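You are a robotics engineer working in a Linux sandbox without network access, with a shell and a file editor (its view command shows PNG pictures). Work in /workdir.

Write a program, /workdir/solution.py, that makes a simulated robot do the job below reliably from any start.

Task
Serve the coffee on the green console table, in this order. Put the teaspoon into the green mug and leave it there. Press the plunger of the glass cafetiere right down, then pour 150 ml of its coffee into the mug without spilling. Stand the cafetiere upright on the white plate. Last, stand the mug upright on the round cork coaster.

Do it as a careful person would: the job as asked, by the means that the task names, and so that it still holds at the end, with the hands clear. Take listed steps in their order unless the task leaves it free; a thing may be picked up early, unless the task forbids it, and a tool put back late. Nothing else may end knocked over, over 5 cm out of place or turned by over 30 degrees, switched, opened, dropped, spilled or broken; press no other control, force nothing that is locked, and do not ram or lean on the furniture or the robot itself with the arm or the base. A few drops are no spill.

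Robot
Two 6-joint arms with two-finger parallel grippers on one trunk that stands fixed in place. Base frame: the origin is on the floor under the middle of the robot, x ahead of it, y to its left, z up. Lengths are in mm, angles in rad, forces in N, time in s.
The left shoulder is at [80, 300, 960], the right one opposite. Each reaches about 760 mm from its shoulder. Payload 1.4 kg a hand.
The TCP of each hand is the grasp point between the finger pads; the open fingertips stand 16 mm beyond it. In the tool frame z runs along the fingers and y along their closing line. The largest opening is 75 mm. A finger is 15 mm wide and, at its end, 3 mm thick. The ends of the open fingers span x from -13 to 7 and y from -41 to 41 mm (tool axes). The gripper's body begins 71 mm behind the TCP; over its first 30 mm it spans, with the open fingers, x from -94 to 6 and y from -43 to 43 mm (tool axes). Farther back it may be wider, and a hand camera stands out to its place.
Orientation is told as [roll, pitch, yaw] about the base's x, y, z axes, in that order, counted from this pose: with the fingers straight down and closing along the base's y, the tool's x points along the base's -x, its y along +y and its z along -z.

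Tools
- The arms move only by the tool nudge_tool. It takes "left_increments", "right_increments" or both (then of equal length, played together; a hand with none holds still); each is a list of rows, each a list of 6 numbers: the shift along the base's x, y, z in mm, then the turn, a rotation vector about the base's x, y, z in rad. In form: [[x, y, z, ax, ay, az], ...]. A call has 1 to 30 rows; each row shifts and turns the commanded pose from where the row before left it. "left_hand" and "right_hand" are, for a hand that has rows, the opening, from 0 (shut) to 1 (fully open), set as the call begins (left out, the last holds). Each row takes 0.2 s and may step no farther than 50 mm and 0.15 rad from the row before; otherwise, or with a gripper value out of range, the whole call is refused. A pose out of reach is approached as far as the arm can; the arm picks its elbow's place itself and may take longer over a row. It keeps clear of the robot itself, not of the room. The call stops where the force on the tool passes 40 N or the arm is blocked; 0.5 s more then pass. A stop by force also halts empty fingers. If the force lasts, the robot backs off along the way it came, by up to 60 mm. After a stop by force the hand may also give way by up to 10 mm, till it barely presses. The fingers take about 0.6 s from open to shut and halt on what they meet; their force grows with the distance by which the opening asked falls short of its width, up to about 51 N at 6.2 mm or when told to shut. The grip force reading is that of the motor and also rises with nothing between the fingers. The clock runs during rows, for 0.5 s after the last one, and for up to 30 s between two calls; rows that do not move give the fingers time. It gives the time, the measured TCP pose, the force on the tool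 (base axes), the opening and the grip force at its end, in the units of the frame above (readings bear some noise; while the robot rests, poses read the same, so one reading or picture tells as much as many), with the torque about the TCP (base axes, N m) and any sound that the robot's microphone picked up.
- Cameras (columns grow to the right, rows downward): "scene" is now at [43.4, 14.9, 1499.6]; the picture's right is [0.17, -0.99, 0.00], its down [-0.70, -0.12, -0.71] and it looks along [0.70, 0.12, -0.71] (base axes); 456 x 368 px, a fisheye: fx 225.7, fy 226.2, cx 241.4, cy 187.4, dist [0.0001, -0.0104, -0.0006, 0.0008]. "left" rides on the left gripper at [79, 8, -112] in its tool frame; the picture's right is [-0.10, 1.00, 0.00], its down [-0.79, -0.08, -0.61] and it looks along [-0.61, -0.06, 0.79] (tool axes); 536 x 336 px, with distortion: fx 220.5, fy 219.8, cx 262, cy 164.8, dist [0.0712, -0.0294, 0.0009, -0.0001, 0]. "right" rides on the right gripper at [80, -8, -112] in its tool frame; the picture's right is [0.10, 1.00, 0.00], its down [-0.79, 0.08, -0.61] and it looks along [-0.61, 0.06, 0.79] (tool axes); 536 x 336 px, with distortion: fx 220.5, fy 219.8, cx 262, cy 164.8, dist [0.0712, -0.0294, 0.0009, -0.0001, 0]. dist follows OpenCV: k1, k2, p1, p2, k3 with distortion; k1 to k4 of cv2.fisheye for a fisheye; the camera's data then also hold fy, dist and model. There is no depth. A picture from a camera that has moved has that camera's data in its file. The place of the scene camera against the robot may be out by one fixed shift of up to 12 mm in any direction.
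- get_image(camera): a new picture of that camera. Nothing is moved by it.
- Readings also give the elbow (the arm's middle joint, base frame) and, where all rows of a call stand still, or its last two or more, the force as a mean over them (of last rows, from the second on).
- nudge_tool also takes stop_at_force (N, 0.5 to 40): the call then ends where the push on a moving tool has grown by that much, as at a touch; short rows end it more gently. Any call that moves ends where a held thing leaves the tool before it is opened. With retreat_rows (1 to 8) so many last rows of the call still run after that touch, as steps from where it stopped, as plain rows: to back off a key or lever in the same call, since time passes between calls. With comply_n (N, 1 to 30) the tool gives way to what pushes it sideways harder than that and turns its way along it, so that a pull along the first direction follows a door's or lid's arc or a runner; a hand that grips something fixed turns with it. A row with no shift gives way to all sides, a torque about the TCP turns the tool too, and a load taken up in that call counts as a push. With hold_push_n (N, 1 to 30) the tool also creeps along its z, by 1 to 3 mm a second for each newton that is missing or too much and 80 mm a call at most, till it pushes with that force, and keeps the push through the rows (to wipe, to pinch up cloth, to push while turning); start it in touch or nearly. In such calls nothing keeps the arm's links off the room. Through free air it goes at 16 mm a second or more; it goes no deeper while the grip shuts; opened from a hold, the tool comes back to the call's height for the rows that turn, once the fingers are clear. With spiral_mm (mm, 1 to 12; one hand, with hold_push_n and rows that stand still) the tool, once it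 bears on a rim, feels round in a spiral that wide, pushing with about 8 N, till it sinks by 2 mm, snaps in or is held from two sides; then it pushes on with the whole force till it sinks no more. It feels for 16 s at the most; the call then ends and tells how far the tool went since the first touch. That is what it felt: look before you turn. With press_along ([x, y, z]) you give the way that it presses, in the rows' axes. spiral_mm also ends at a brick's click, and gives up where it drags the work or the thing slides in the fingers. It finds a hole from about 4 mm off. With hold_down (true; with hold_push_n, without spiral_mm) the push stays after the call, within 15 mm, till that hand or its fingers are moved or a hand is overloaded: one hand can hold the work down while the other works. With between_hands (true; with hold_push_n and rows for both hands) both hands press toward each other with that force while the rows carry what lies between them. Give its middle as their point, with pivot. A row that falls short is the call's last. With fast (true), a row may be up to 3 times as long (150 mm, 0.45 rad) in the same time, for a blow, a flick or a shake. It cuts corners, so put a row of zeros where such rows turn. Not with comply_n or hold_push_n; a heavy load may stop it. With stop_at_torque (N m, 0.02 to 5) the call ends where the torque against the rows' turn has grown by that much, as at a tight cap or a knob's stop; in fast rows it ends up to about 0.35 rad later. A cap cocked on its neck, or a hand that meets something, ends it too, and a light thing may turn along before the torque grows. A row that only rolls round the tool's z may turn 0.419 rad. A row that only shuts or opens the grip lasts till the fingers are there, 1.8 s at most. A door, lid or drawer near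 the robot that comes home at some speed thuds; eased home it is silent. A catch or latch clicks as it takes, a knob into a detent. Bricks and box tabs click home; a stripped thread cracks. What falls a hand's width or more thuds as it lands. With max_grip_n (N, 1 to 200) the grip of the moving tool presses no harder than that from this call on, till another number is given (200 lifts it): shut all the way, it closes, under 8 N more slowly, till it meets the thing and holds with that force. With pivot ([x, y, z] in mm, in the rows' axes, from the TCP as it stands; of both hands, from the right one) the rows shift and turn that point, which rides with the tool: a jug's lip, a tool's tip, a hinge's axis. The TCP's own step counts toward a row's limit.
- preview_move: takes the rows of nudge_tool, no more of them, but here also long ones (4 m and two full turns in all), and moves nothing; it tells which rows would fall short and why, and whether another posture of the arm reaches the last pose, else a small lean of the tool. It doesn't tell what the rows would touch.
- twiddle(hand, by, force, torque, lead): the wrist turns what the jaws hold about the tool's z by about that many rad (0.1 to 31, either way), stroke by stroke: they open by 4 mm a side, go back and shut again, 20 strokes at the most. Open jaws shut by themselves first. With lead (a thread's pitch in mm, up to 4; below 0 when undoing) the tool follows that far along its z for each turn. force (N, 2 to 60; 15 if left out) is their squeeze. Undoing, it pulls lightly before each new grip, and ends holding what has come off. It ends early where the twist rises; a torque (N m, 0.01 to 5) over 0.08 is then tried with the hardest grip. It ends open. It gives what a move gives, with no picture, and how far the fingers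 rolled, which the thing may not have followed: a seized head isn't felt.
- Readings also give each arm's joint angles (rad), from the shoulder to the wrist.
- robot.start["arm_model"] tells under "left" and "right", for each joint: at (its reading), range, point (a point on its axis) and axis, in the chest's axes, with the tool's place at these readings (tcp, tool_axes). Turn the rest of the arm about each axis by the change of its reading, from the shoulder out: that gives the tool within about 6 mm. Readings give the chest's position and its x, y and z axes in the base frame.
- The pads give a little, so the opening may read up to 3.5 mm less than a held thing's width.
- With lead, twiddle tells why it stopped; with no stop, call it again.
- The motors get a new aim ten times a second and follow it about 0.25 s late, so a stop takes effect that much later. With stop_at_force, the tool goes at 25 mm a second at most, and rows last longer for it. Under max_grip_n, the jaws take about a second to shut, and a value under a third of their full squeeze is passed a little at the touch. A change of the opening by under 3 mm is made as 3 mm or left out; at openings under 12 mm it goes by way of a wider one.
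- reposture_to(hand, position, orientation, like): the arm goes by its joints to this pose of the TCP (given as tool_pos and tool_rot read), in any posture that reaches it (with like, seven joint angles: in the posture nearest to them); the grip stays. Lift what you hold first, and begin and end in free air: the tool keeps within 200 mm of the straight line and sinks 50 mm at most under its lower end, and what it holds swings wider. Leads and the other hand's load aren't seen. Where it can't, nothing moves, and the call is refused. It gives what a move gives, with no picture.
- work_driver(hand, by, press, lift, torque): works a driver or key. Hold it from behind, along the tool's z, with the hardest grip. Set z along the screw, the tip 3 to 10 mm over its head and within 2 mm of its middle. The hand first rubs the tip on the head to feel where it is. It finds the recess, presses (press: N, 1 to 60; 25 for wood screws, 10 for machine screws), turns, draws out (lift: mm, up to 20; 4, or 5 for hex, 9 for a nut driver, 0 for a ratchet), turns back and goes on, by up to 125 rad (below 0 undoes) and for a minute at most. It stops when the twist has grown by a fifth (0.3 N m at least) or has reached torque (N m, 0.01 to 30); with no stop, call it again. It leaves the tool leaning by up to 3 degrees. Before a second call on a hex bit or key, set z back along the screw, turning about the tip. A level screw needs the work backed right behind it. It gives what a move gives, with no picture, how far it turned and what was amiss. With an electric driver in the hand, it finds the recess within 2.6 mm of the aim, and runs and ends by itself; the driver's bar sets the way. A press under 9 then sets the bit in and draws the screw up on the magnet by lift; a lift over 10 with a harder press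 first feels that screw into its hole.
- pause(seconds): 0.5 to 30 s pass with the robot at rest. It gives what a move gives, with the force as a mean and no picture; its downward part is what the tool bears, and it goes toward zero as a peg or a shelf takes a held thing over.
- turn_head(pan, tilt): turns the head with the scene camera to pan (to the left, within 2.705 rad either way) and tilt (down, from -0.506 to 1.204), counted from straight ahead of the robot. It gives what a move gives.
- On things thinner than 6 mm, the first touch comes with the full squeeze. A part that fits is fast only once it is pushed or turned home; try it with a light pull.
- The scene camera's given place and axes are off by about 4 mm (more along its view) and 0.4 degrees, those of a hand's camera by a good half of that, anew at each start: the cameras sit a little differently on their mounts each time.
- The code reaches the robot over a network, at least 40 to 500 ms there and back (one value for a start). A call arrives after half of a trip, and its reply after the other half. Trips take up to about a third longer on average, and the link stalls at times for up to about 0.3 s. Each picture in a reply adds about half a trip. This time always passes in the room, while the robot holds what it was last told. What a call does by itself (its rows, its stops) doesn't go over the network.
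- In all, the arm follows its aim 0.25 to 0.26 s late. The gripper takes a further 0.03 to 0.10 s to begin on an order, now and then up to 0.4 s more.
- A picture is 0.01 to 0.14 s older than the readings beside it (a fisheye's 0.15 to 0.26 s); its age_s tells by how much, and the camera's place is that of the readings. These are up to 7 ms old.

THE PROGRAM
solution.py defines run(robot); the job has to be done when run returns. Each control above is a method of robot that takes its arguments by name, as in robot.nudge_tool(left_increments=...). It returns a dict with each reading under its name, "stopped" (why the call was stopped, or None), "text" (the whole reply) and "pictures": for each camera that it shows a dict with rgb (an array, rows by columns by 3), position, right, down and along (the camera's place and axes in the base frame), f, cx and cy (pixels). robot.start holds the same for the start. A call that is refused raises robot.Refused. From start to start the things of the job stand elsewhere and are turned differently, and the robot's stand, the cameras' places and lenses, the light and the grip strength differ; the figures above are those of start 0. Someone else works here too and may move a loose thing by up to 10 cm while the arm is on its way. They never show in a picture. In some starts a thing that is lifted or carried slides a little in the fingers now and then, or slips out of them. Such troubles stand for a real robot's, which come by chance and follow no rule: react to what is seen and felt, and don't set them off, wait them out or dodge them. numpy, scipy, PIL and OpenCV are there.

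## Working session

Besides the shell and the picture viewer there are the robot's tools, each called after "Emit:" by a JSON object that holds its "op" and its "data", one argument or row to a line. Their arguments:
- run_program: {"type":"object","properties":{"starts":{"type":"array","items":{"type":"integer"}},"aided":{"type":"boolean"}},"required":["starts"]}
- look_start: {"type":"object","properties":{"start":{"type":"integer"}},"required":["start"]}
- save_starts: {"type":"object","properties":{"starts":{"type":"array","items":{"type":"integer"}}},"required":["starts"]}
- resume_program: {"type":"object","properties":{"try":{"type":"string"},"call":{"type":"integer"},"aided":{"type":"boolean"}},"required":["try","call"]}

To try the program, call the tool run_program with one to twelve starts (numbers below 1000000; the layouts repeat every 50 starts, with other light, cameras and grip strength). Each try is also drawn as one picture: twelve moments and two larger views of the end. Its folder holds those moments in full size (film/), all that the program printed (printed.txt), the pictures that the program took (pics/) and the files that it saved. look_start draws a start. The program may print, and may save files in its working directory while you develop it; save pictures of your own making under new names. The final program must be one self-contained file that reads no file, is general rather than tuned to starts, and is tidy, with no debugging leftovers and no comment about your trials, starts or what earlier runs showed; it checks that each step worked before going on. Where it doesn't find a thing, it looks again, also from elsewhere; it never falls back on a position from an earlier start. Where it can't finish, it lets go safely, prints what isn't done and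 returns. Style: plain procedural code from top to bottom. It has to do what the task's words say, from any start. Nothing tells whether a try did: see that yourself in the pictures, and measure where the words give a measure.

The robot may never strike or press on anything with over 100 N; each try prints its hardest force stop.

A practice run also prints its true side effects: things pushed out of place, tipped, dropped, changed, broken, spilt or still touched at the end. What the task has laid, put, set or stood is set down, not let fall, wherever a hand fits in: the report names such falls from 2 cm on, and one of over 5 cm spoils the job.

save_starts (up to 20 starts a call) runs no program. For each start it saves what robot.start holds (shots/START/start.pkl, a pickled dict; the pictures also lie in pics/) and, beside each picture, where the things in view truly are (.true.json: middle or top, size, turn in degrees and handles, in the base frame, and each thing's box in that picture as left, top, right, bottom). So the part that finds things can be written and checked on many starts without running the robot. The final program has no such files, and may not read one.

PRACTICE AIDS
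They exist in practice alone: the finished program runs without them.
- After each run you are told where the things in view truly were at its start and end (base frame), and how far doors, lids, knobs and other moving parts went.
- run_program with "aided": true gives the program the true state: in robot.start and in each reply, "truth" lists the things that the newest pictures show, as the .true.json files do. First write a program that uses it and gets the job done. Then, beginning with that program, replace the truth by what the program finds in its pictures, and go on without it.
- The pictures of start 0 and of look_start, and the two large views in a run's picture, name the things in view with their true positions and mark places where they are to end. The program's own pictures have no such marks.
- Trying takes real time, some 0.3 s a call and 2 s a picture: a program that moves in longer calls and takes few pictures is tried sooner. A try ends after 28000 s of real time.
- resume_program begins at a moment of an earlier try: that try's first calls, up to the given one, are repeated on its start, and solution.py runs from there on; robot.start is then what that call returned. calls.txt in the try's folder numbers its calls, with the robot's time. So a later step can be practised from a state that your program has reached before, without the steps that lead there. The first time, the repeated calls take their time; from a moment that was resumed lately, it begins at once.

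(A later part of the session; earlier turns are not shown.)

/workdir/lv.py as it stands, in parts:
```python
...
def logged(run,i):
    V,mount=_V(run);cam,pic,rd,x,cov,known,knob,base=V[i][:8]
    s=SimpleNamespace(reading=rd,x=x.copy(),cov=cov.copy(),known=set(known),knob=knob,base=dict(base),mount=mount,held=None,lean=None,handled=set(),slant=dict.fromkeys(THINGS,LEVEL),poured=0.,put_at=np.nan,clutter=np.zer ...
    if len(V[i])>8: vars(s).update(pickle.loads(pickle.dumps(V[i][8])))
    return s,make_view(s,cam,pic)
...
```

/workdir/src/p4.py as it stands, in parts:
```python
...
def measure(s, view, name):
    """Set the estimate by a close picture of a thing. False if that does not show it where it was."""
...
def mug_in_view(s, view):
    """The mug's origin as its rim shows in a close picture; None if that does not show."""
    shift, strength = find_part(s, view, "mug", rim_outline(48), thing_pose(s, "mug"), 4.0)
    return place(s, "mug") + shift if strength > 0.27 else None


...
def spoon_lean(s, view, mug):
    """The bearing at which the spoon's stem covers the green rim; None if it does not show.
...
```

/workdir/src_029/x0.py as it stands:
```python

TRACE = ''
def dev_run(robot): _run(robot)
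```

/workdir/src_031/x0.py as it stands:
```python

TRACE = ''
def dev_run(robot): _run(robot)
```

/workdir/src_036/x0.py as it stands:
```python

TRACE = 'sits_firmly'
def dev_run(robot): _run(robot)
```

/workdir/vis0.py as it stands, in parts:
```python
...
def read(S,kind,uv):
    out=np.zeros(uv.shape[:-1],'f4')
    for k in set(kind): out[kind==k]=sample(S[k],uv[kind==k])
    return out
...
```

```bash
cd /workdir && cat src/p6.py src/p9.py src/dev.py src/x0.py src/x3.py src/x5.py src/x6.py; cat sm.sh lg.sh; ls runs/054_start158
```

```text
# ---------------------------------------------------------------- pouring

LIP = np.array([-46.0, 0.0, 167.0])
WANTED_ML, ENOUGH_ML, RUN_ON_ML = 150.0, 140.0, 3.0
FIRST_TILT, LAST_TILT = 45 * DEG, 92 * DEG
EASY_SIDE = -125 * DEG      # with its handle this way, the upright cafetiere bends the wrist little


def pouring_frame(mug, side, tilt):
    """The cafetiere's frame when it is tilted so far toward the mug from this side (the bearing of its handle)."""
    axes, early = spin(UP * side) @ spin(-EY * tilt), ramp(tilt, FIRST_TILT, 0)
    out, height = 20 + 57 * early, max(LIFT["pot"] + 167 * np.cos(tilt), 112 + 45 * np.cos(tilt))
    return mug + out * toward(side) + height * UP - axes @ LIP, axes @ spin(UP * (EASY_SIDE - side) * early)


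def best_pour(s, spot):
    """(cost, side) of the best way to pour into the mug, were it standing at this spot."""
    mug, best = np.r_[spot[:2], TABLE], (np.inf, None)
    solids = obstacles(s, ["pot", "mug"])
    for side in np.arange(-125, -64, 10) * DEG:
        frames = [pouring_frame(mug, side, tilt) for tilt in (0, FIRST_TILT, 88 * DEG)]
        poses = [compose(frame, POT_GRIP) for frame in frames]
        crowded = np.max(ramp(np.abs(wrap(spot[2] + sticking_out(s) - side)), 85 * DEG, 50 * DEG))
        bend = max(give("right", poses[0], POT_LOAD) - 5, give("right", poses[1], POT_LOAD))
        cost = 2 * crowded + (side + 95 * DEG) ** 2 + 3 * ramp(bend, 58, 74)
        if crowded < 1 and cost < best[0]:
            spare = ease("right", poses, solids, 12, 20, POT_LOAD)
            spare = min(spare, room_beside("pot", np.r_[frames[0][0][:2], EASY_SIDE], 10, solids) / 15)
            if spare > 0.2:
                best = min(best, (cost + 2 * (1 - spare), side))
    return best


def place_mug(s):
    """See to it that the mug stands where it can be filled and lets the cafetiere be taken. True if it did before."""
    cost_of_staying = best_pour(s, s.x[SLOT["mug"]])[0] + best_twist(s)[0]
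    if cost_of_staying < 2.5:
        return True
    move = best_mug_move(s)
    if move[0] + 0.5 >= cost_of_staying:
        return cost_of_staying < np.inf
    move_mug(s, move)
    return False


def face_handle(s):
    """Turn the cafetiere till the right hand can take its handle. True if it could before."""
    cost, angle = best_twist(s)
    if angle:
        twist_pot(s, angle)
    return cost < np.inf and not angle


def take_pot(s):
    """Grip the cafetiere's handle; if it leans, the hand does not. Whether the right hand has it."""
    level = pot_grip(s)
    grip = level[0], thing_pose(s, "pot")[1].T @ spin(UP * yaw(s, "pot")) @ level[1]
    if not close_in(s, "right", "pot", grip, POT_STANDOFFS, POT_GAP):
        return False
    settle(s, "right")
    slide(s, "right", compose(thing_pose(s, "pot"), grip), 9)
    settle(s, "right", 4, 1)
    set_fingers(s, "right", 0)
    hold(s, "right", "pot", level, POT_LOAD[0] - 0.0098 * s.poured, POT_CENTRE)
    s.arm["right"].view = take(s, "right")
    return still_holds(s, "right")


def tilting(s, side, start, end):
    """The cafetiere's frames from one tilt (left out) to another, over the mug."""
    tilts = np.linspace(start, end, max(4, int(abs(end - start) / (4.5 * DEG))) + 1)[1:]
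    return [pouring_frame(place(s, "mug"), side, tilt) for tilt in tilts]


def pouring_spot(s, side):
    return np.r_[pouring_frame(place(s, "mug"), side, 0)[0][:2], EASY_SIDE]


def way_to_mug(s):
    """(side, frames): how to bring the held cafetiere up to the mug; None if that is barred."""
    side = best_pour(s, s.x[SLOT["mug"]])[1]
    way = side and low_way(s, "right", pouring_spot(s, side), LIFT["pot"])
    return way and (side, way)


def pouring_balls(s, side, way):
    """Balls that cover the right arm and the cafetiere on their way to the mug and all through the pour."""
    balls = []
    for frame in (way + tilting(s, side, 0, LAST_TILT))[::3]:
        balls += [arm_balls("right", joints_for("right", compose(frame, POT_GRIP)), 12),
                  np.c_[frame[0] + np.outer([150, KNOB_DOWN], frame[1][:, 2]), [62, 14]]]
    return np.vstack(balls)


def watch_pour(s):
    """Note how full the mug is and where the knob is over it. False if either does not show or the cafetiere has slid."""
    arm, view = s.arm["right"], take(s, "left")
    mug, frame = mug_in_view(s, view), held_frame(s, "right")
    if mug is None:
        return False
    if length(mug - s.peeped) < 5:      # found better before the lid came over it
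        mug = s.peeped
    poured = coffee_in_mug(s, view, mug) or s.poured
    arm.weight, s.poured = arm.weight - 0.0098 * (poured - s.poured), poured
    knob = "knob", knob_outline(KNOB_DOWN, 16), shifted(frame, mug - place(s, "mug"))
    slid, strength = find_part(s, view, *knob, 22.0, 0.15)
    if strength > 0.4 and length(slid) > 28:
        return False
    slid, strength = find_part(s, view, *knob, 10.0)
    if strength > 0.3 and length(slid) > 6:
        arm.grip = shifted(arm.grip, -0.5 * slid @ frame[1])
    return strength > 0.25


def pour_on(s, side, tilt):
    """Tilt the cafetiere on from this tilt, in ever smaller steps, till the mug has its coffee. Gives the last tilt."""
    before = [s.poured] * 2
    while tilt < LAST_TILT and (watch_pour(s) or watch_pour(s)):
        missing, gain = WANTED_ML - RUN_ON_ML - s.poured, max(0.0, (s.poured - before[-2]) / 2)
        before.append(s.poured)
        if missing < 0.5 + 0.3 * gain:
            break
        if pose_error(s, "right") > 9 and missing > 50:
            learn_trim(s, "right")
        start, tilt = tilt, tilt + np.clip((missing - gain) / 80, 0.1, 1.3) * DEG
        if not haul(s, "right", tilting(s, side, start, tilt), creeping=True):
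            break
    return tilt


def fill_mug(s, side):
    """Pour, hold back and read the level once it is calm; top up if that is short. Gives the last tilt."""
    tilt = FIRST_TILT
    if not haul(s, "right", tilting(s, side, 0, tilt)):
        return tilt
    settle(s, "right", 4, 2)
    for _ in range(3):
        tilt = pour_on(s, side, tilt)
        if tilt == FIRST_TILT:
            break
        back, s.drained = max(FIRST_TILT, tilt - 14 * DEG), tilt >= LAST_TILT
        haul(s, "right", tilting(s, side, tilt, back))
        s.reading = s.robot.pause(seconds=2.5)
        if not watch_pour(s) or s.poured > ENOUGH_ML + 2 or s.drained:
            return back
        tilt -= 0.5 * DEG
        haul(s, "right", tilting(s, side, back, tilt - 4 * DEG) + tilting(s, side, tilt - 4 * DEG, tilt))
    return tilt


def plate_spot(s):
    """The spot on the plate at which the right arm holds the cafetiere most easily; None if it cannot get there."""
    solids, plans = obstacles(s, ["pot"]), []
    for angle in np.arange(-160, -39, 10) * DEG:
        spot = np.r_[(place(s, "plate") - 5 * toward(angle))[:2], angle]        # its foot hangs a little toward the handle
        poses = [compose(frame_at(s, spot, lift), shifted(s.arm["right"].planned, shift))
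                 for lift, shift in ((30, 0 * UP), (0, 0 * UP), (0, POT_STANDOFFS[0]))]
        spare = min(ease("right", poses[:1], solids, 12, 10, POT_LOAD), ease("right", poses, solids, POT_GAP, 10))
        if spare > -0.5:
            plans.append((give("right", poses[0], POT_LOAD) / 30 - 2 * spare, spot))
    return cheapest(plans)[1]


def pour_coffee(s):
    """One attempt at the pour or at what it needs first; the cafetiere goes on to the plate in the same grip."""
    if s.drained or not (place_mug(s) and face_handle(s)):
        return False
    plan = take_pot(s) and way_to_mug(s)
    plan = plan and peep(s, -20 * DEG, pouring_balls(s, *plan)) and way_to_mug(s)
    if plan and haul(s, "right", plan[1]) and sits_firmly(s, "right"):
        arm, side = s.arm["right"], plan[0]
        grip, tilt = arm.grip, fill_mug(s, side)
        arm.grip, arm.load = grip, arm.weight
        if haul(s, "right", tilting(s, side, tilt, 0)) and s.poured > ENOUGH_ML and sits_firmly(s, "right"):
            stand_on(s, "right", "plate", lambda: plate_spot(s))
    if s.held:
        release(s, "right")
    return s.poured > ENOUGH_ML


def pot_onto_plate(s):
    """One attempt at standing the cafetiere on the plate, unless it stands there."""
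    if length(place(s, "plate")[:2] - place(s, "pot")[:2]) < 20:
        return True
    if (pot_grip_ease(s, yaw(s, "pot")) > 0.3 or face_handle(s)) and take_pot(s):
        stand_on(s, "right", "plate", lambda: plate_spot(s))
    if s.held:
        release(s, "right")
    return False


# ---------------------------------------------------------------- the job

def begin(robot):
    """The program's state, with both hands raised from the table."""
    start = robot.start
    s = SimpleNamespace(robot=robot, reading=start, x=np.zeros(len(SPREAD)), cov=np.diag(SPREAD ** 2), known=set(),
                        handled=set(), held=None, seen={}, missed={}, base=dict.fromkeys(THINGS, TABLE), slant=dict.fromkeys(THINGS, LEVEL), knob=KNOB_UP, lean=None,
                        put_at=np.nan, peeped=None, poured=0.0, drained=False, regrips=0, detours=0, pan=None, front=np.inf, clutter=np.zeros((0, 5)), views=[], first_views=[], mount={}, arm={})
    for hand in SIDE:
        pose = read_pose(start, hand)
        s.mount[hand] = compose(inverse(pose), camera_as_read(start["pictures"][hand]))
        s.arm[hand] = SimpleNamespace(command=pose, goal=pose, trim=np.zeros(6), way=np.zeros(6), weight=0.0, load=0.0,
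                                      centre=np.zeros(3), grip=None, planned=None, home=None, view=None, squeeze=0.0, slid=False, balls=NO_BALLS)
    for hand in SIDE:
        x, y, z = s.arm[hand].goal[0]
        slide(s, hand, (np.array([x - 15, y, max(z, TABLE + 108)]), aim(0, 72 * DEG)), 30)
    s.first_views = [take(s, hand) for hand in SIDE]
    return s


def serve(s):
    """The last step's attempt: it ends only when one look shows the cafetiere and the mug in their places."""
    return pot_onto_plate(s) and mug_onto_coaster(s)


def achieve(s, attempt, tries):
    """Look at the table and make an attempt, again and again till it tells that its step is done."""
    for _ in range(tries):
        if not (survey(s) or survey(s)):
            return False
        if attempt(s):
            return True
    return False


def run(robot):
    s = begin(robot)
    steps = [(spoon_into_mug, 8, "the teaspoon is not in the mug"), (press_plunger, 6, "the plunger is not pressed down"),
             (pour_coffee, 14, "the 150 ml are not poured"), (pot_onto_plate, 8, "the cafetiere is not on the plate"),
             (serve, 8, "the mug is not on the coaster")]
    for i, (attempt, tries, _) in enumerate(steps):
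        if not achieve(s, attempt, tries):
            print("Not done: " + "; ".join(step[2] for step in steps[i:]) + ".")
            break
    for hand in SIDE:
        rest(s, hand)


# ================================================================ DEV ONLY
import pickle, time, traceback
np.set_printoptions(precision=1, suppress=True, linewidth=200)
_LOG = open('log.txt', 'w')
_S = [None]
_N = [0]; _moves = []
def log(*a):
    s = _S[0]
    print('%6.1f' % (s.reading['time'] if s else 0), *a, file=_LOG, flush=True)
def _fmt(v):
    if isinstance(v, (bool, np.bool_, str, type(None))): return str(v)
    if isinstance(v, (float, np.floating)): return '%.2f' % v
    if isinstance(v, np.ndarray) and v.size <= 6: return str(v.round(2))
    if isinstance(v, tuple) and len(v) == 2 and isinstance(v[1], np.ndarray) and v[1].shape == (3, 3):
        z, x = v[1][:, 2], v[1][:, 0]
        h, p = np.arctan2(z[1], z[0]), -np.arcsin(z[2]); m = aim(h, p).T @ v[1]
        return '<%s h%.0f p%.0f r%.0f>' % (v[0].round(0), h / DEG, p / DEG, np.arctan2(m[1, 0], m[0, 0]) / DEG)
    if isinstance(v, tuple) and len(v) <= 4: return '(' + ','.join(_fmt(k) for k in v) + ')'
    if isinstance(v, int): return str(v)
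    return '_'
_depth = [0]
def _trace(name):
    if name not in globals(): return
    f = globals()[name]
    def g(s, *a, **k):
        _S[0] = s
        log('  ' * _depth[0] + name, *map(_fmt, a), *('%s=%s' % (i, _fmt(j)) for i, j in k.items()))
        _depth[0] += 1
        try: r = f(s, *a, **k)
        finally: _depth[0] -= 1
        if r is not None: log('  ' * _depth[0] + '->', name, _fmt(r))
        return r
    globals()[name] = g
_follow, _refine, _take, _support = follow, refine, take, support
def follow(s, hand, poses, weights=None, *c, **o):
    _S[0] = s
    r = _follow(s, hand, poses, weights, *c, **o)
    t = true_pose(s, hand); R = s.reading; A = s.arm[hand]; q = joints_for(hand, poses[-1])
    _moves.append((hand, len(poses), q, true_joints(s, hand), A.way.copy(), A.trim.copy(), sag(hand, q, A.weight, A.centre), A.weight, s.held, R[hand + '_finger_gap'], R['time']))
    log('  ' * _depth[0] + '.', hand[0], len(poses), _fmt(poses[-1]), 'err', t[0] - poses[-1][0], turn_between(poses[-1][1], t[1]) / DEG,
        'lag %.0f' % length(read_pose(R, hand)[0] - s.arm[hand].command[0]), 'F', R[hand + '_force'], 'gap', R[hand + '_finger_gap'], R[hand + '_gripper_force'],
        'w%.1f' % s.arm[hand].weight, r or '', R.get('sound') or '')
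    return r
_views = []
def take(s, camera):
    v = _take(s, camera); _N[0] += 1; v.n = _N[0]
    _views.append((camera, v.picture, {k: u for k, u in s.reading.items() if k != 'pictures'}, s.x.copy(), s.cov.copy(), set(s.known), s.knob, dict(s.base), dict(held=s.held, slant=dict(s.slant), clutter=s.clutter, lean=s.lean, arm={h: SimpleNamespace(**{k: u for k, u in vars(s.arm[h]).items() if k != 'view'}) for h in SIDE}, goals={h: s.arm[h].goal for h in SIDE})))
    log('  ' * _depth[0] + 'pic', len(_views) - 1, camera)
    return v
def refine(s, view, names):
    x0 = s.x.copy(); _refine(s, view, names); d = s.x - x0
    log('  ' * _depth[0] + 'refine', view.name, ' '.join('%s %s/%.2f' % (n[:3], (d[SLOT[n]] / [1, 1, DEG]), _support(s, [view], n, s.x[SLOT[n]])) for n in names),
        s.x[SLOT[view.name]] / DEG if view.name != 'scene' else '')
def where(s):
    log('AT', ' '.join('%s %s' % (n, s.x[SLOT[n]] / [1, 1, DEG]) for n in sorted(s.known)), 'knob', s.knob, 'lean', s.lean and round(s.lean / DEG), 'ml %.0f' % s.poured)
def snap(s, tag):
    where(s)
    d = {k: v for k, v in vars(s).items() if k != 'robot'}
    pickle.dump(d, open('snap_%s.pkl' % tag, 'wb')); log('SNAP', tag, 'calls', s.robot.n)
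class _Count:
    def __init__(self, r): self.r, self.n, self.start, self.Refused = r, 0, r.start, r.Refused
    def __getattr__(self, k):
        def f(**a):
            self.n += 1; return getattr(self.r, k)(**a)
        return f
def restore(robot, path):
    s = SimpleNamespace(robot=robot, **{'put_at': np.nan, **pickle.load(open('/workdir/runs/' + path, 'rb'))}); _S[0] = s; return s
for _n in '''undisturbed measure close_in travel set_fingers pinch_spoon draw_spoon lay_spoon dip_spoon spoon_into_mug locate let_go press_plunger take_knob push_home knob_height twist_pot move_mug set_down mug_onto_coaster place_mug has_moved lift_mug peep pour_on take_pot fill_mug stand_on release pour_coffee pot_onto_plate'''.split() + TRACE.split(): _trace(_n)
_survey, _K = survey, [0]
def survey(s):
    r = _survey(s); _K[0] += 1; snap(s, str(_K[0])); return r
_ml, _part, _lean = coffee_in_mug, find_part, spoon_lean
def coffee_in_mug(s, v, m):
    r = _ml(s, v, m); log('  ' * _depth[0] + 'ML %.0f' % r, 'tilt %.1f' % (np.arccos(held_frame(s, 'right')[1][2, 2]) / DEG) if s.held else ''); return r
def find_part(s, v, n, *a):
    r = _part(s, v, n, *a); log('  ' * _depth[0] + 'part', n, r[0], '%.2f' % r[1]); return r
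def spoon_lean(s, v, m):
    r = _lean(s, v, m); log('  ' * _depth[0] + 'LEAN', r and round(r / DEG)); return r
_run = run
def run(robot):
    robot = _Count(robot)
    try: dev_run(robot)
    except Exception:
        log(traceback.format_exc()); print(traceback.format_exc()[-400:])
    finally:
        if _S[0]: where(_S[0]); pickle.dump((_views, _S[0].mount), open('views.pkl', 'wb')); pickle.dump(_moves, open('moves.pkl', 'wb'))
_mt = cv2.matchTemplate
def _match(a, b, m):
    r = _mt(a, b, m); log('  ' * _depth[0] + 'LIKE %.2f' % r.max(), np.array(np.unravel_index(np.argmax(r), r.shape)) - 14); return r
cv2.matchTemplate = _match

TRACE = 'sits_firmly mug_slid'
def dev_run(robot): _run(robot)

TRACE = 'sits_firmly'
CANDS = open('/workdir/resume.txt').read().split()
def dev_run(robot):
    here = np.array(robot.start['pictures']['right']['position'])
    ss = [restore(robot, c) for c in CANDS]
    s = min(ss, key=lambda s: length(np.array(s.views[-1].picture['position']) - here)); _S[0] = s
    log('resumed', length(np.array(s.views[-1].picture['position']) - here))
    fresh = dict(missed={}, drained=False, regrips=0)
    for k, v in fresh.items(): vars(s).setdefault(k, v)
    globals()['begin'] = lambda r: s
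    steps = [(spoon_into_mug, 8), (press_plunger, 6), (pour_coffee, 5), (pot_onto_plate, 4), (serve, 4)]
    first = 0 if s.lean is None else 1 if s.knob > KNOB_DOWN else 2 if s.poured < 140 else 3
    for a, n in steps[first:]:
        if not achieve(s, a, n): print('failed', a); break
    for h in SIDE: rest(s, h)

TRACE = 'sits_firmly carry best_stance'
RUN, SNAP, VIEW, K, GRIP, CALLS, TRIES = open('/workdir/resume.txt').read().split()
def dev_run(robot):
    s = restore(robot, RUN + '/snap_%s.pkl' % SNAP)
    V = pickle.load(open('/workdir/runs/%s/views.pkl' % RUN, 'rb'))[0][int(VIEW)]
    s.reading, s.x, s.cov, s.known, s.knob, s.base = V[2:8]
    s.held, s.lean, s.arm, s.poured = V[8]['held'], V[8]['lean'], V[8]['arm'], 152.
    s.slant = dict.fromkeys(THINGS, LEVEL)
    s.arm['left'].view = None; s.arm['right'].view = make_view(s, 'right', V[1]); s.arm['right'].slid = False
    real, done = globals()['follow'], []
    def weak(s, hand, poses, weights=None, **o):
        done.append(1)
        if len(done) == int(K) + 1 and int(CALLS) == 0:
            real(s, hand, poses, weights, max_grip_n=float(GRIP)); return real(s, hand, poses[-1:] * 2, max_grip_n=200)
        if len(done) == int(K) + 1: o['max_grip_n'] = float(GRIP)
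        if len(done) == int(K) + 1 + int(CALLS): o['max_grip_n'] = 200
        return real(s, hand, poses, weights, **o)
    globals()['follow'] = weak
    stand_on(s, 'right', 'plate', lambda: plate_spot(s))
    if int(TRIES) == 0: survey(s)
    elif not achieve(s, pot_onto_plate, int(TRIES)): print('failed')

TRACE = 'sits_firmly mug_slid'
def dev_run(robot):
    _run(robot)
    s = _S[0]; print('read %.0f' % s.poured)
    survey(s)
    grip = mug_grips(s)[0][1]
    for _ in range(3):
        if lift_mug(s, grip): break
        survey(s); grip = mug_grips(s)[0][1]
    g = s.arm['left'].goal
    slide(s, 'left', shifted(g, 40 * UP))
    slide(s, "left", (np.array([480., 280, 1100]), aim(0, 45 * DEG)))
    goal = np.array([470., 300, 1150]), aim(0, 20 * DEG)
    slide(s, 'left', goal)
    side = np.sign(grip[0] @ grip[1][:, 1])
    slide(s, 'left', (goal[0], aim(0, -10 * DEG, -side * 112 * DEG)))
    robot.pause(seconds=15)
    take(s, 'left'); take(s, 'scene')
#!/bin/bash
# one-line summary of a run's events
for r in "$@"; do echo -n "${r#runs/}: "; grep -v "refine\|pic " $r/log.txt | awk '
/-> (undisturbed|measure|close_in|sits_firmly|lift_mug|take_pot|pinch_spoon|take_knob|peep|twist_pot) False/{printf "!%s@%d ", $3, $1}
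/-> has_moved True/{printf "MOVED@%d ", $1}
/stopped|blocked/{ if ($2==".") printf "STOP(%s)@%d ", ($0 ~ /left the tool/ ? "left" : ($0 ~ /blocked/ ? "blocked" : "force")), $1}
/LIKE/{printf "L%s ", $3}
/-> mug_slid/{printf "m%d ", $4}
$2=="move_mug"{printf "mv "} $2=="twist_pot"{printf "tw "} $2=="lay_spoon"{printf "lay "} $2=="dip_spoon"{printf "dip "} $2=="draw_spoon"{printf "draw "} $2=="fill_mug"{printf "FILL "} $2=="push_home"{printf "push "}
/LEAN None/{printf "nolean "}
/thud|crack/{printf "thud@%d ", $1}
/ AT /{ml=$NF} END{print "ml" ml, "t" $1}'; done
#!/bin/bash
# lg.sh RUN_START [from_t to_t] : condensed log
awk -v a=${2:-0} -v b=${3:-99999} '$1+0>=a && $1+0<=b' runs/$1/log.txt | grep -v -E "refine|locate|undisturbed$|undisturbed True|measure _|measure True|close_in True| set_fingers (left|right)" | sed -E 's/ +/ /g; s/\. / /g; s/\[ /[/g; s/\.\]/]/g; s/, /,/g; s/ \]/]/g' | cut -c1-${W:-170}
calls.txt
film
film.png
printed.txt
solution.py
```

```bash
cd /workdir && export OMP_NUM_THREADS=1 OPENBLAS_NUM_THREADS=1 && sed -i 's/WANTED_ML, ENOUGH_ML, RUN_ON_ML = 150.0, 140.0, 3.0/WANTED_ML, ENOUGH_ML, RUN_ON_ML = 150.0, 140.0, 5.0/' src/p6.py && ./build.sh && cat sim.py | head -60; cat lv.py; cat t45.py; time python sim.py "range(0,50,10)" 2>&1 | tail -12
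```

```text
1945 solution.py
# kinematic whole-program simulation with stubbed vision.  sim.py "range(50)" [chaos seed]
exec(open('/workdir/dv.py').read());exec(open('/workdir/src/p9.py').read())
import traceback,os,warnings;warnings.simplefilter('ignore')
VERB=int(os.environ.get('V',0))
class W: pass
def table_shift(T):
    for k,y in(('middle',-140),('left',176),('right',-457)):
        if k+' console drawer' in T: c=T[k+' console drawer']['centre'];return np.array([c[0]-547,c[1]-y])
def foot_at(y):
    y=y-W.sh[1]
    return W.sh[0]+np.select([y>460,y>215,y>-235,y>-450,y>-740],[999,830,710,635,670],999)
def true_clutter():
    ys=np.arange(-660,680,40.);return np.array([(min(920,foot_at(y-18),foot_at(y+18))+35,y,35,TABLE+240,0) for y in ys])
def bare_table(s,m,r):
    P=m[:2]+np.vstack([k*r*toward(np.arange(12)*np.pi/6)[:,:2] for k in(.5,1)])
    ok=(P[:,0]>380+W.sh[0])&(P[:,0]<foot_at(P[:,1]))&(P[:,1]<460+W.sh[1])
    for n,rr in(('plate',100),('coaster',50)): ok&=length(P-W.T[n][:2])>rr
    return ok.mean()>.85
def note(*a):
    W.notes.append(' '.join(map(str,a)))
    if VERB: print(*a,flush=True)
def setr(s,hand,pose,gap=None):
    r=s.reading=dict(s.reading);r[hand+'_tool_pos']=pose[0];r[hand+'_tool_rot']=Rotation.from_matrix(pose[1]@np.diag([-1.,1,-1])).as_euler('xyz');r['stopped']=None;r[hand+'_gripper_force']=50
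    if gap is not None: r[hand+'_finger_gap']=gap
def true_solids(s,ign):
    t=SimpleNamespace(known=set(W.T)-({'spoon'} if W.lean is not None or W.held=='spoon' else set()),x=s.x,knob=W.knob,lean=W.lean,clutter=true_clutter())
    return obstacles(t,ign,W.T)
def follow(s,hand,poses,weights=None,creeping=False,**o):
    arm=s.arm[hand];caller=[f.name for f in traceback.extract_stack()][::-1];trav='travel' in caller[:2]
    if hand+'_hand' in o: setr(s,hand,read_pose(s.reading,hand),75*o[hand+'_hand'])
    near=min(('mug','pot','spoon'),key=lambda n:min(length((p[0][:2]-W.T[n][:2]+(70*toward(W.T[n][2])[:2] if n=='spoon' else 0))) for p in(poses[-1],arm.goal)))
    ign=[] if trav else [near]+(['spoon'] if 'dip_spoon' in caller else [])
    if W.held and W.hand==hand: ign.append(W.held)
    sol=true_solids(s,ign);oth=balls_now(s,other_hand(hand));who=[c for c in caller if c not in('follow','slide','haul','settle','g')][:2]
    worst=500;jm=9
    for p in poses:
        q=joints_for(hand,p);jm=min(jm,joint_margin(q));c=clearance(hand,q,sol,oth,finger_gap(s,hand),arm.balls if trav else NO_BALLS)
        if W.held in BODY and W.hand==hand:
            f=compose(p,inverse(arm.grip))
            if f[1][2,2]>.99 and 'set_down' not in caller and 'let_go' not in caller: c=min(c,room_beside(W.held,np.r_[f[0][:2],bearing(f[1][:,0])],f[0][2]-TABLE,sol)+0)
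        worst=min(worst,c)
    if worst<0 or jm<-.02: note('!%s<%s %s c%.0f j%.2f'%(*who,hand[0],worst,jm))
    if trav and len(poses)>45: note('long%d'%len(poses))
    W.rows+=len(poses);arm.goal=poses[-1];arm.weight=arm.weight if weights is None else weights[-1]
    lag=give(hand,poses[-1],(arm.weight,arm.centre)) if arm.weight>0 else 0
    if lag>78 and 'set_down' not in caller: note('lag%.0f<%s'%(lag,who[0]))
    setr(s,hand,poses[-1])
    if W.held and W.hand==hand:
        f=compose(poses[-1],W.inhand);W.T[W.held]=np.r_[f[0][:2],bearing(f[1][:,0]) if W.held=='spoon' else bearing(f[1][:,1])-np.pi/2];W.tilt=np.arccos(f[1][2,2]);W.f=f
        if W.chaos and W.slips and W.rng.random()<.12 and (W.held=='spoon' or W.tilt<.2) and 'set_down' not in caller and free(s,W.held,W.T[W.held]):
            note('SLIP',W.held);W.slips-=1;W.T[W.held]=W.T[W.held]+W.rng.normal(0,[4,4,.15]);W.held=None;setr(s,hand,poses[-1],0);return 'left'
    if trav and W.chaos and W.shoves and W.rng.random()<.12 and not(W.held=='pot' and W.ml<100):
        for _ in range(20):
            n=W.rng.choice([k for k in THINGS if k!=W.held and(k!='spoon' or W.lean is None)]);sp=W.T[n]+np.r_[W.rng.uniform(40,100)*toward(W.rng.uniform(0,7))[:2],0]
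            if free(s,n,sp,15) and free(s,n,W.T[n]) and min(room_around(balls_now(s,h),np.array(cylinders(n,sp,W.knob))) for h in SIDE)>15:
                note('SHOVE',n,(sp-W.T[n])[:2].round());W.T[n]=sp;W.shoves-=1;break
def free(s,n,sp,room=0):
    c=np.array(cylinders(n,sp));return room_beside(n,sp,0,true_solids(s,[n]))>room and (c[:,0]-c[:,2]).min()>380+W.sh[0] and (c[:,1]+c[:,2]).max()<460+W.sh[1]
def set_fingers(s,hand,gap):
    p=true_pose(s,hand);c=[f.name for f in traceback.extract_stack()]
# lv.py: all program sources + logged views
import pickle,time,sys,glob,re,functools
for f in('p1','p2','p3','p4','p5','p6'): exec(open(f'/workdir/src/{f}.py').read())
np.set_printoptions(precision=2,suppress=True,linewidth=170)
@functools.lru_cache(2)
def _V(run): return pickle.load(open(f'/workdir/runs/{run}/views.pkl','rb'))
def logged(run,i):
    V,mount=_V(run);cam,pic,rd,x,cov,known,knob,base=V[i][:8]
    s=SimpleNamespace(reading=rd,x=x.copy(),cov=cov.copy(),known=set(known),knob=knob,base=dict(base),mount=mount,held=None,lean=None,handled=set(),slant=dict.fromkeys(THINGS,LEVEL),poured=0.,put_at=np.nan,clutter=np.zeros((0,5)))
    if len(V[i])>8: vars(s).update(pickle.loads(pickle.dumps(V[i][8])))
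    return s,make_view(s,cam,pic)
def sheet(ims,cols):
    H=max(i.shape[0] for i in ims);W=max(i.shape[1] for i in ims)
    ims=[np.pad(i,((0,H-i.shape[0]),(0,W-i.shape[1]),(0,0))) for i in ims]
    while len(ims)%cols: ims.append(ims[0]*0)
    cv2.imwrite('/workdir/v/a.png',np.vstack([np.hstack(ims[i:i+cols]) for i in range(0,len(ims),cols)]))
exec(open('lv.py').read())
ims=[]
for a in sys.argv[1:]:
    run,i=a.split('/'); s,v=logged(run,int(i))
    if 'peep' or 1: measure(s,v,'mug')
    cam=camera_pose(v,s.x); mug=mug_in_view(s,v)
    c=project(v,cam,mug+85*UP).astype(int); K=3;R=66
    im=cv2.copyMakeBorder(v.picture['rgb'][...,::-1],100,100,100,100,0)[c[1]+100-R:c[1]+100+R,c[0]+100-R:c[0]+100+R]
    im=cv2.resize(im,None,fx=K,fy=K,interpolation=cv2.INTER_CUBIC)
    for p in project(v,cam,mug+40.2*toward(np.arange(0,360,10)*DEG)+99*UP): cv2.circle(im,tuple(((p-c+R+.5)*K).astype(int)),1,(0,0,255),-1)
    im=cv2.rotate(im,cv2.ROTATE_90_CLOCKWISE); cv2.putText(im,a[-10:],(4,16),0,.5,(0,255,255),1)
    print(a,spoon_lean(s,v,mug),coffee_in_mug(s,v,mug),cam[0]-mug)
    ims.append(im)
sheet(ims,3)
 0 ok r747 s7 13s P0.6|move0.9|pl-40
10 ok r738 s7 11s P3.0|tw73!|pl-50
20 ok r907 s9 18s P0.8|move2.5|tw167!|tw87!|pl-40
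30 ok r822 s8 17s P0.8|move1.9|tw-102!|pl-40
40 ok r774 s8 13s P0.5|move1.5|tw41!|pl-40
real	1m15.655s
user	1m14.804s
sys	0m0.290s
```

```bash
cd /workdir && export OMP_NUM_THREADS=1 OPENBLAS_NUM_THREADS=1 && grep -n "LEAN\|peep\|pic .* left" runs/053_start164/log.txt | head -30; cat > t51.py <<'E'
exec(open('lv.py').read())
for i in map(int,sys.argv[2:]):
    s,v=logged(sys.argv[1],i); measure(s,v,'mug'); mug=mug_in_view(s,v)
    for p in (np.nan,110,80,140,0):
        s.put_at=p*DEG-yaw(s,'mug'); l=spoon_lean(s,v,mug); print(i,p,l and l/DEG)
E
python t51.py 053_start164 11
```

```text
3:   3.3 pic 0 left
10:  12.5 pic 3 left
37:  43.5       pic 7 left
53:  56.9       pic 9 left
62:  67.3   peep -0.35
65:  72.3     pic 11 left
70:  72.3     LEAN None
72:  72.3   -> peep True
73:  72.3   peep -1.05
76:  74.5     pic 12 left
81:  74.5     LEAN None
83:  74.5   -> peep True
88:  82.5 pic 14 left
102:  93.3 pic 17 left
116: 104.7 pic 20 left
128: 104.7   peep -0.35
131: 114.4     pic 22 left
136: 114.4     LEAN None
138: 114.4   -> peep True
139: 114.4   peep -1.05
142: 116.5     pic 23 left
147: 116.5     LEAN None
149: 116.5   -> peep True
154: 125.7 pic 25 left
168: 137.0 pic 28 left
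182: 148.0 pic 31 left
194: 148.0   peep -0.35
197: 157.9     pic 33 left
202: 157.9     LEAN None
204: 157.9   -> peep True
11 nan None
11 110 102.0
11 80 102.0
11 140 105.0
11 0 None
```

```bash
cd /workdir && ./build.sh src/x0.py
```

```text
2040 solution.py
```

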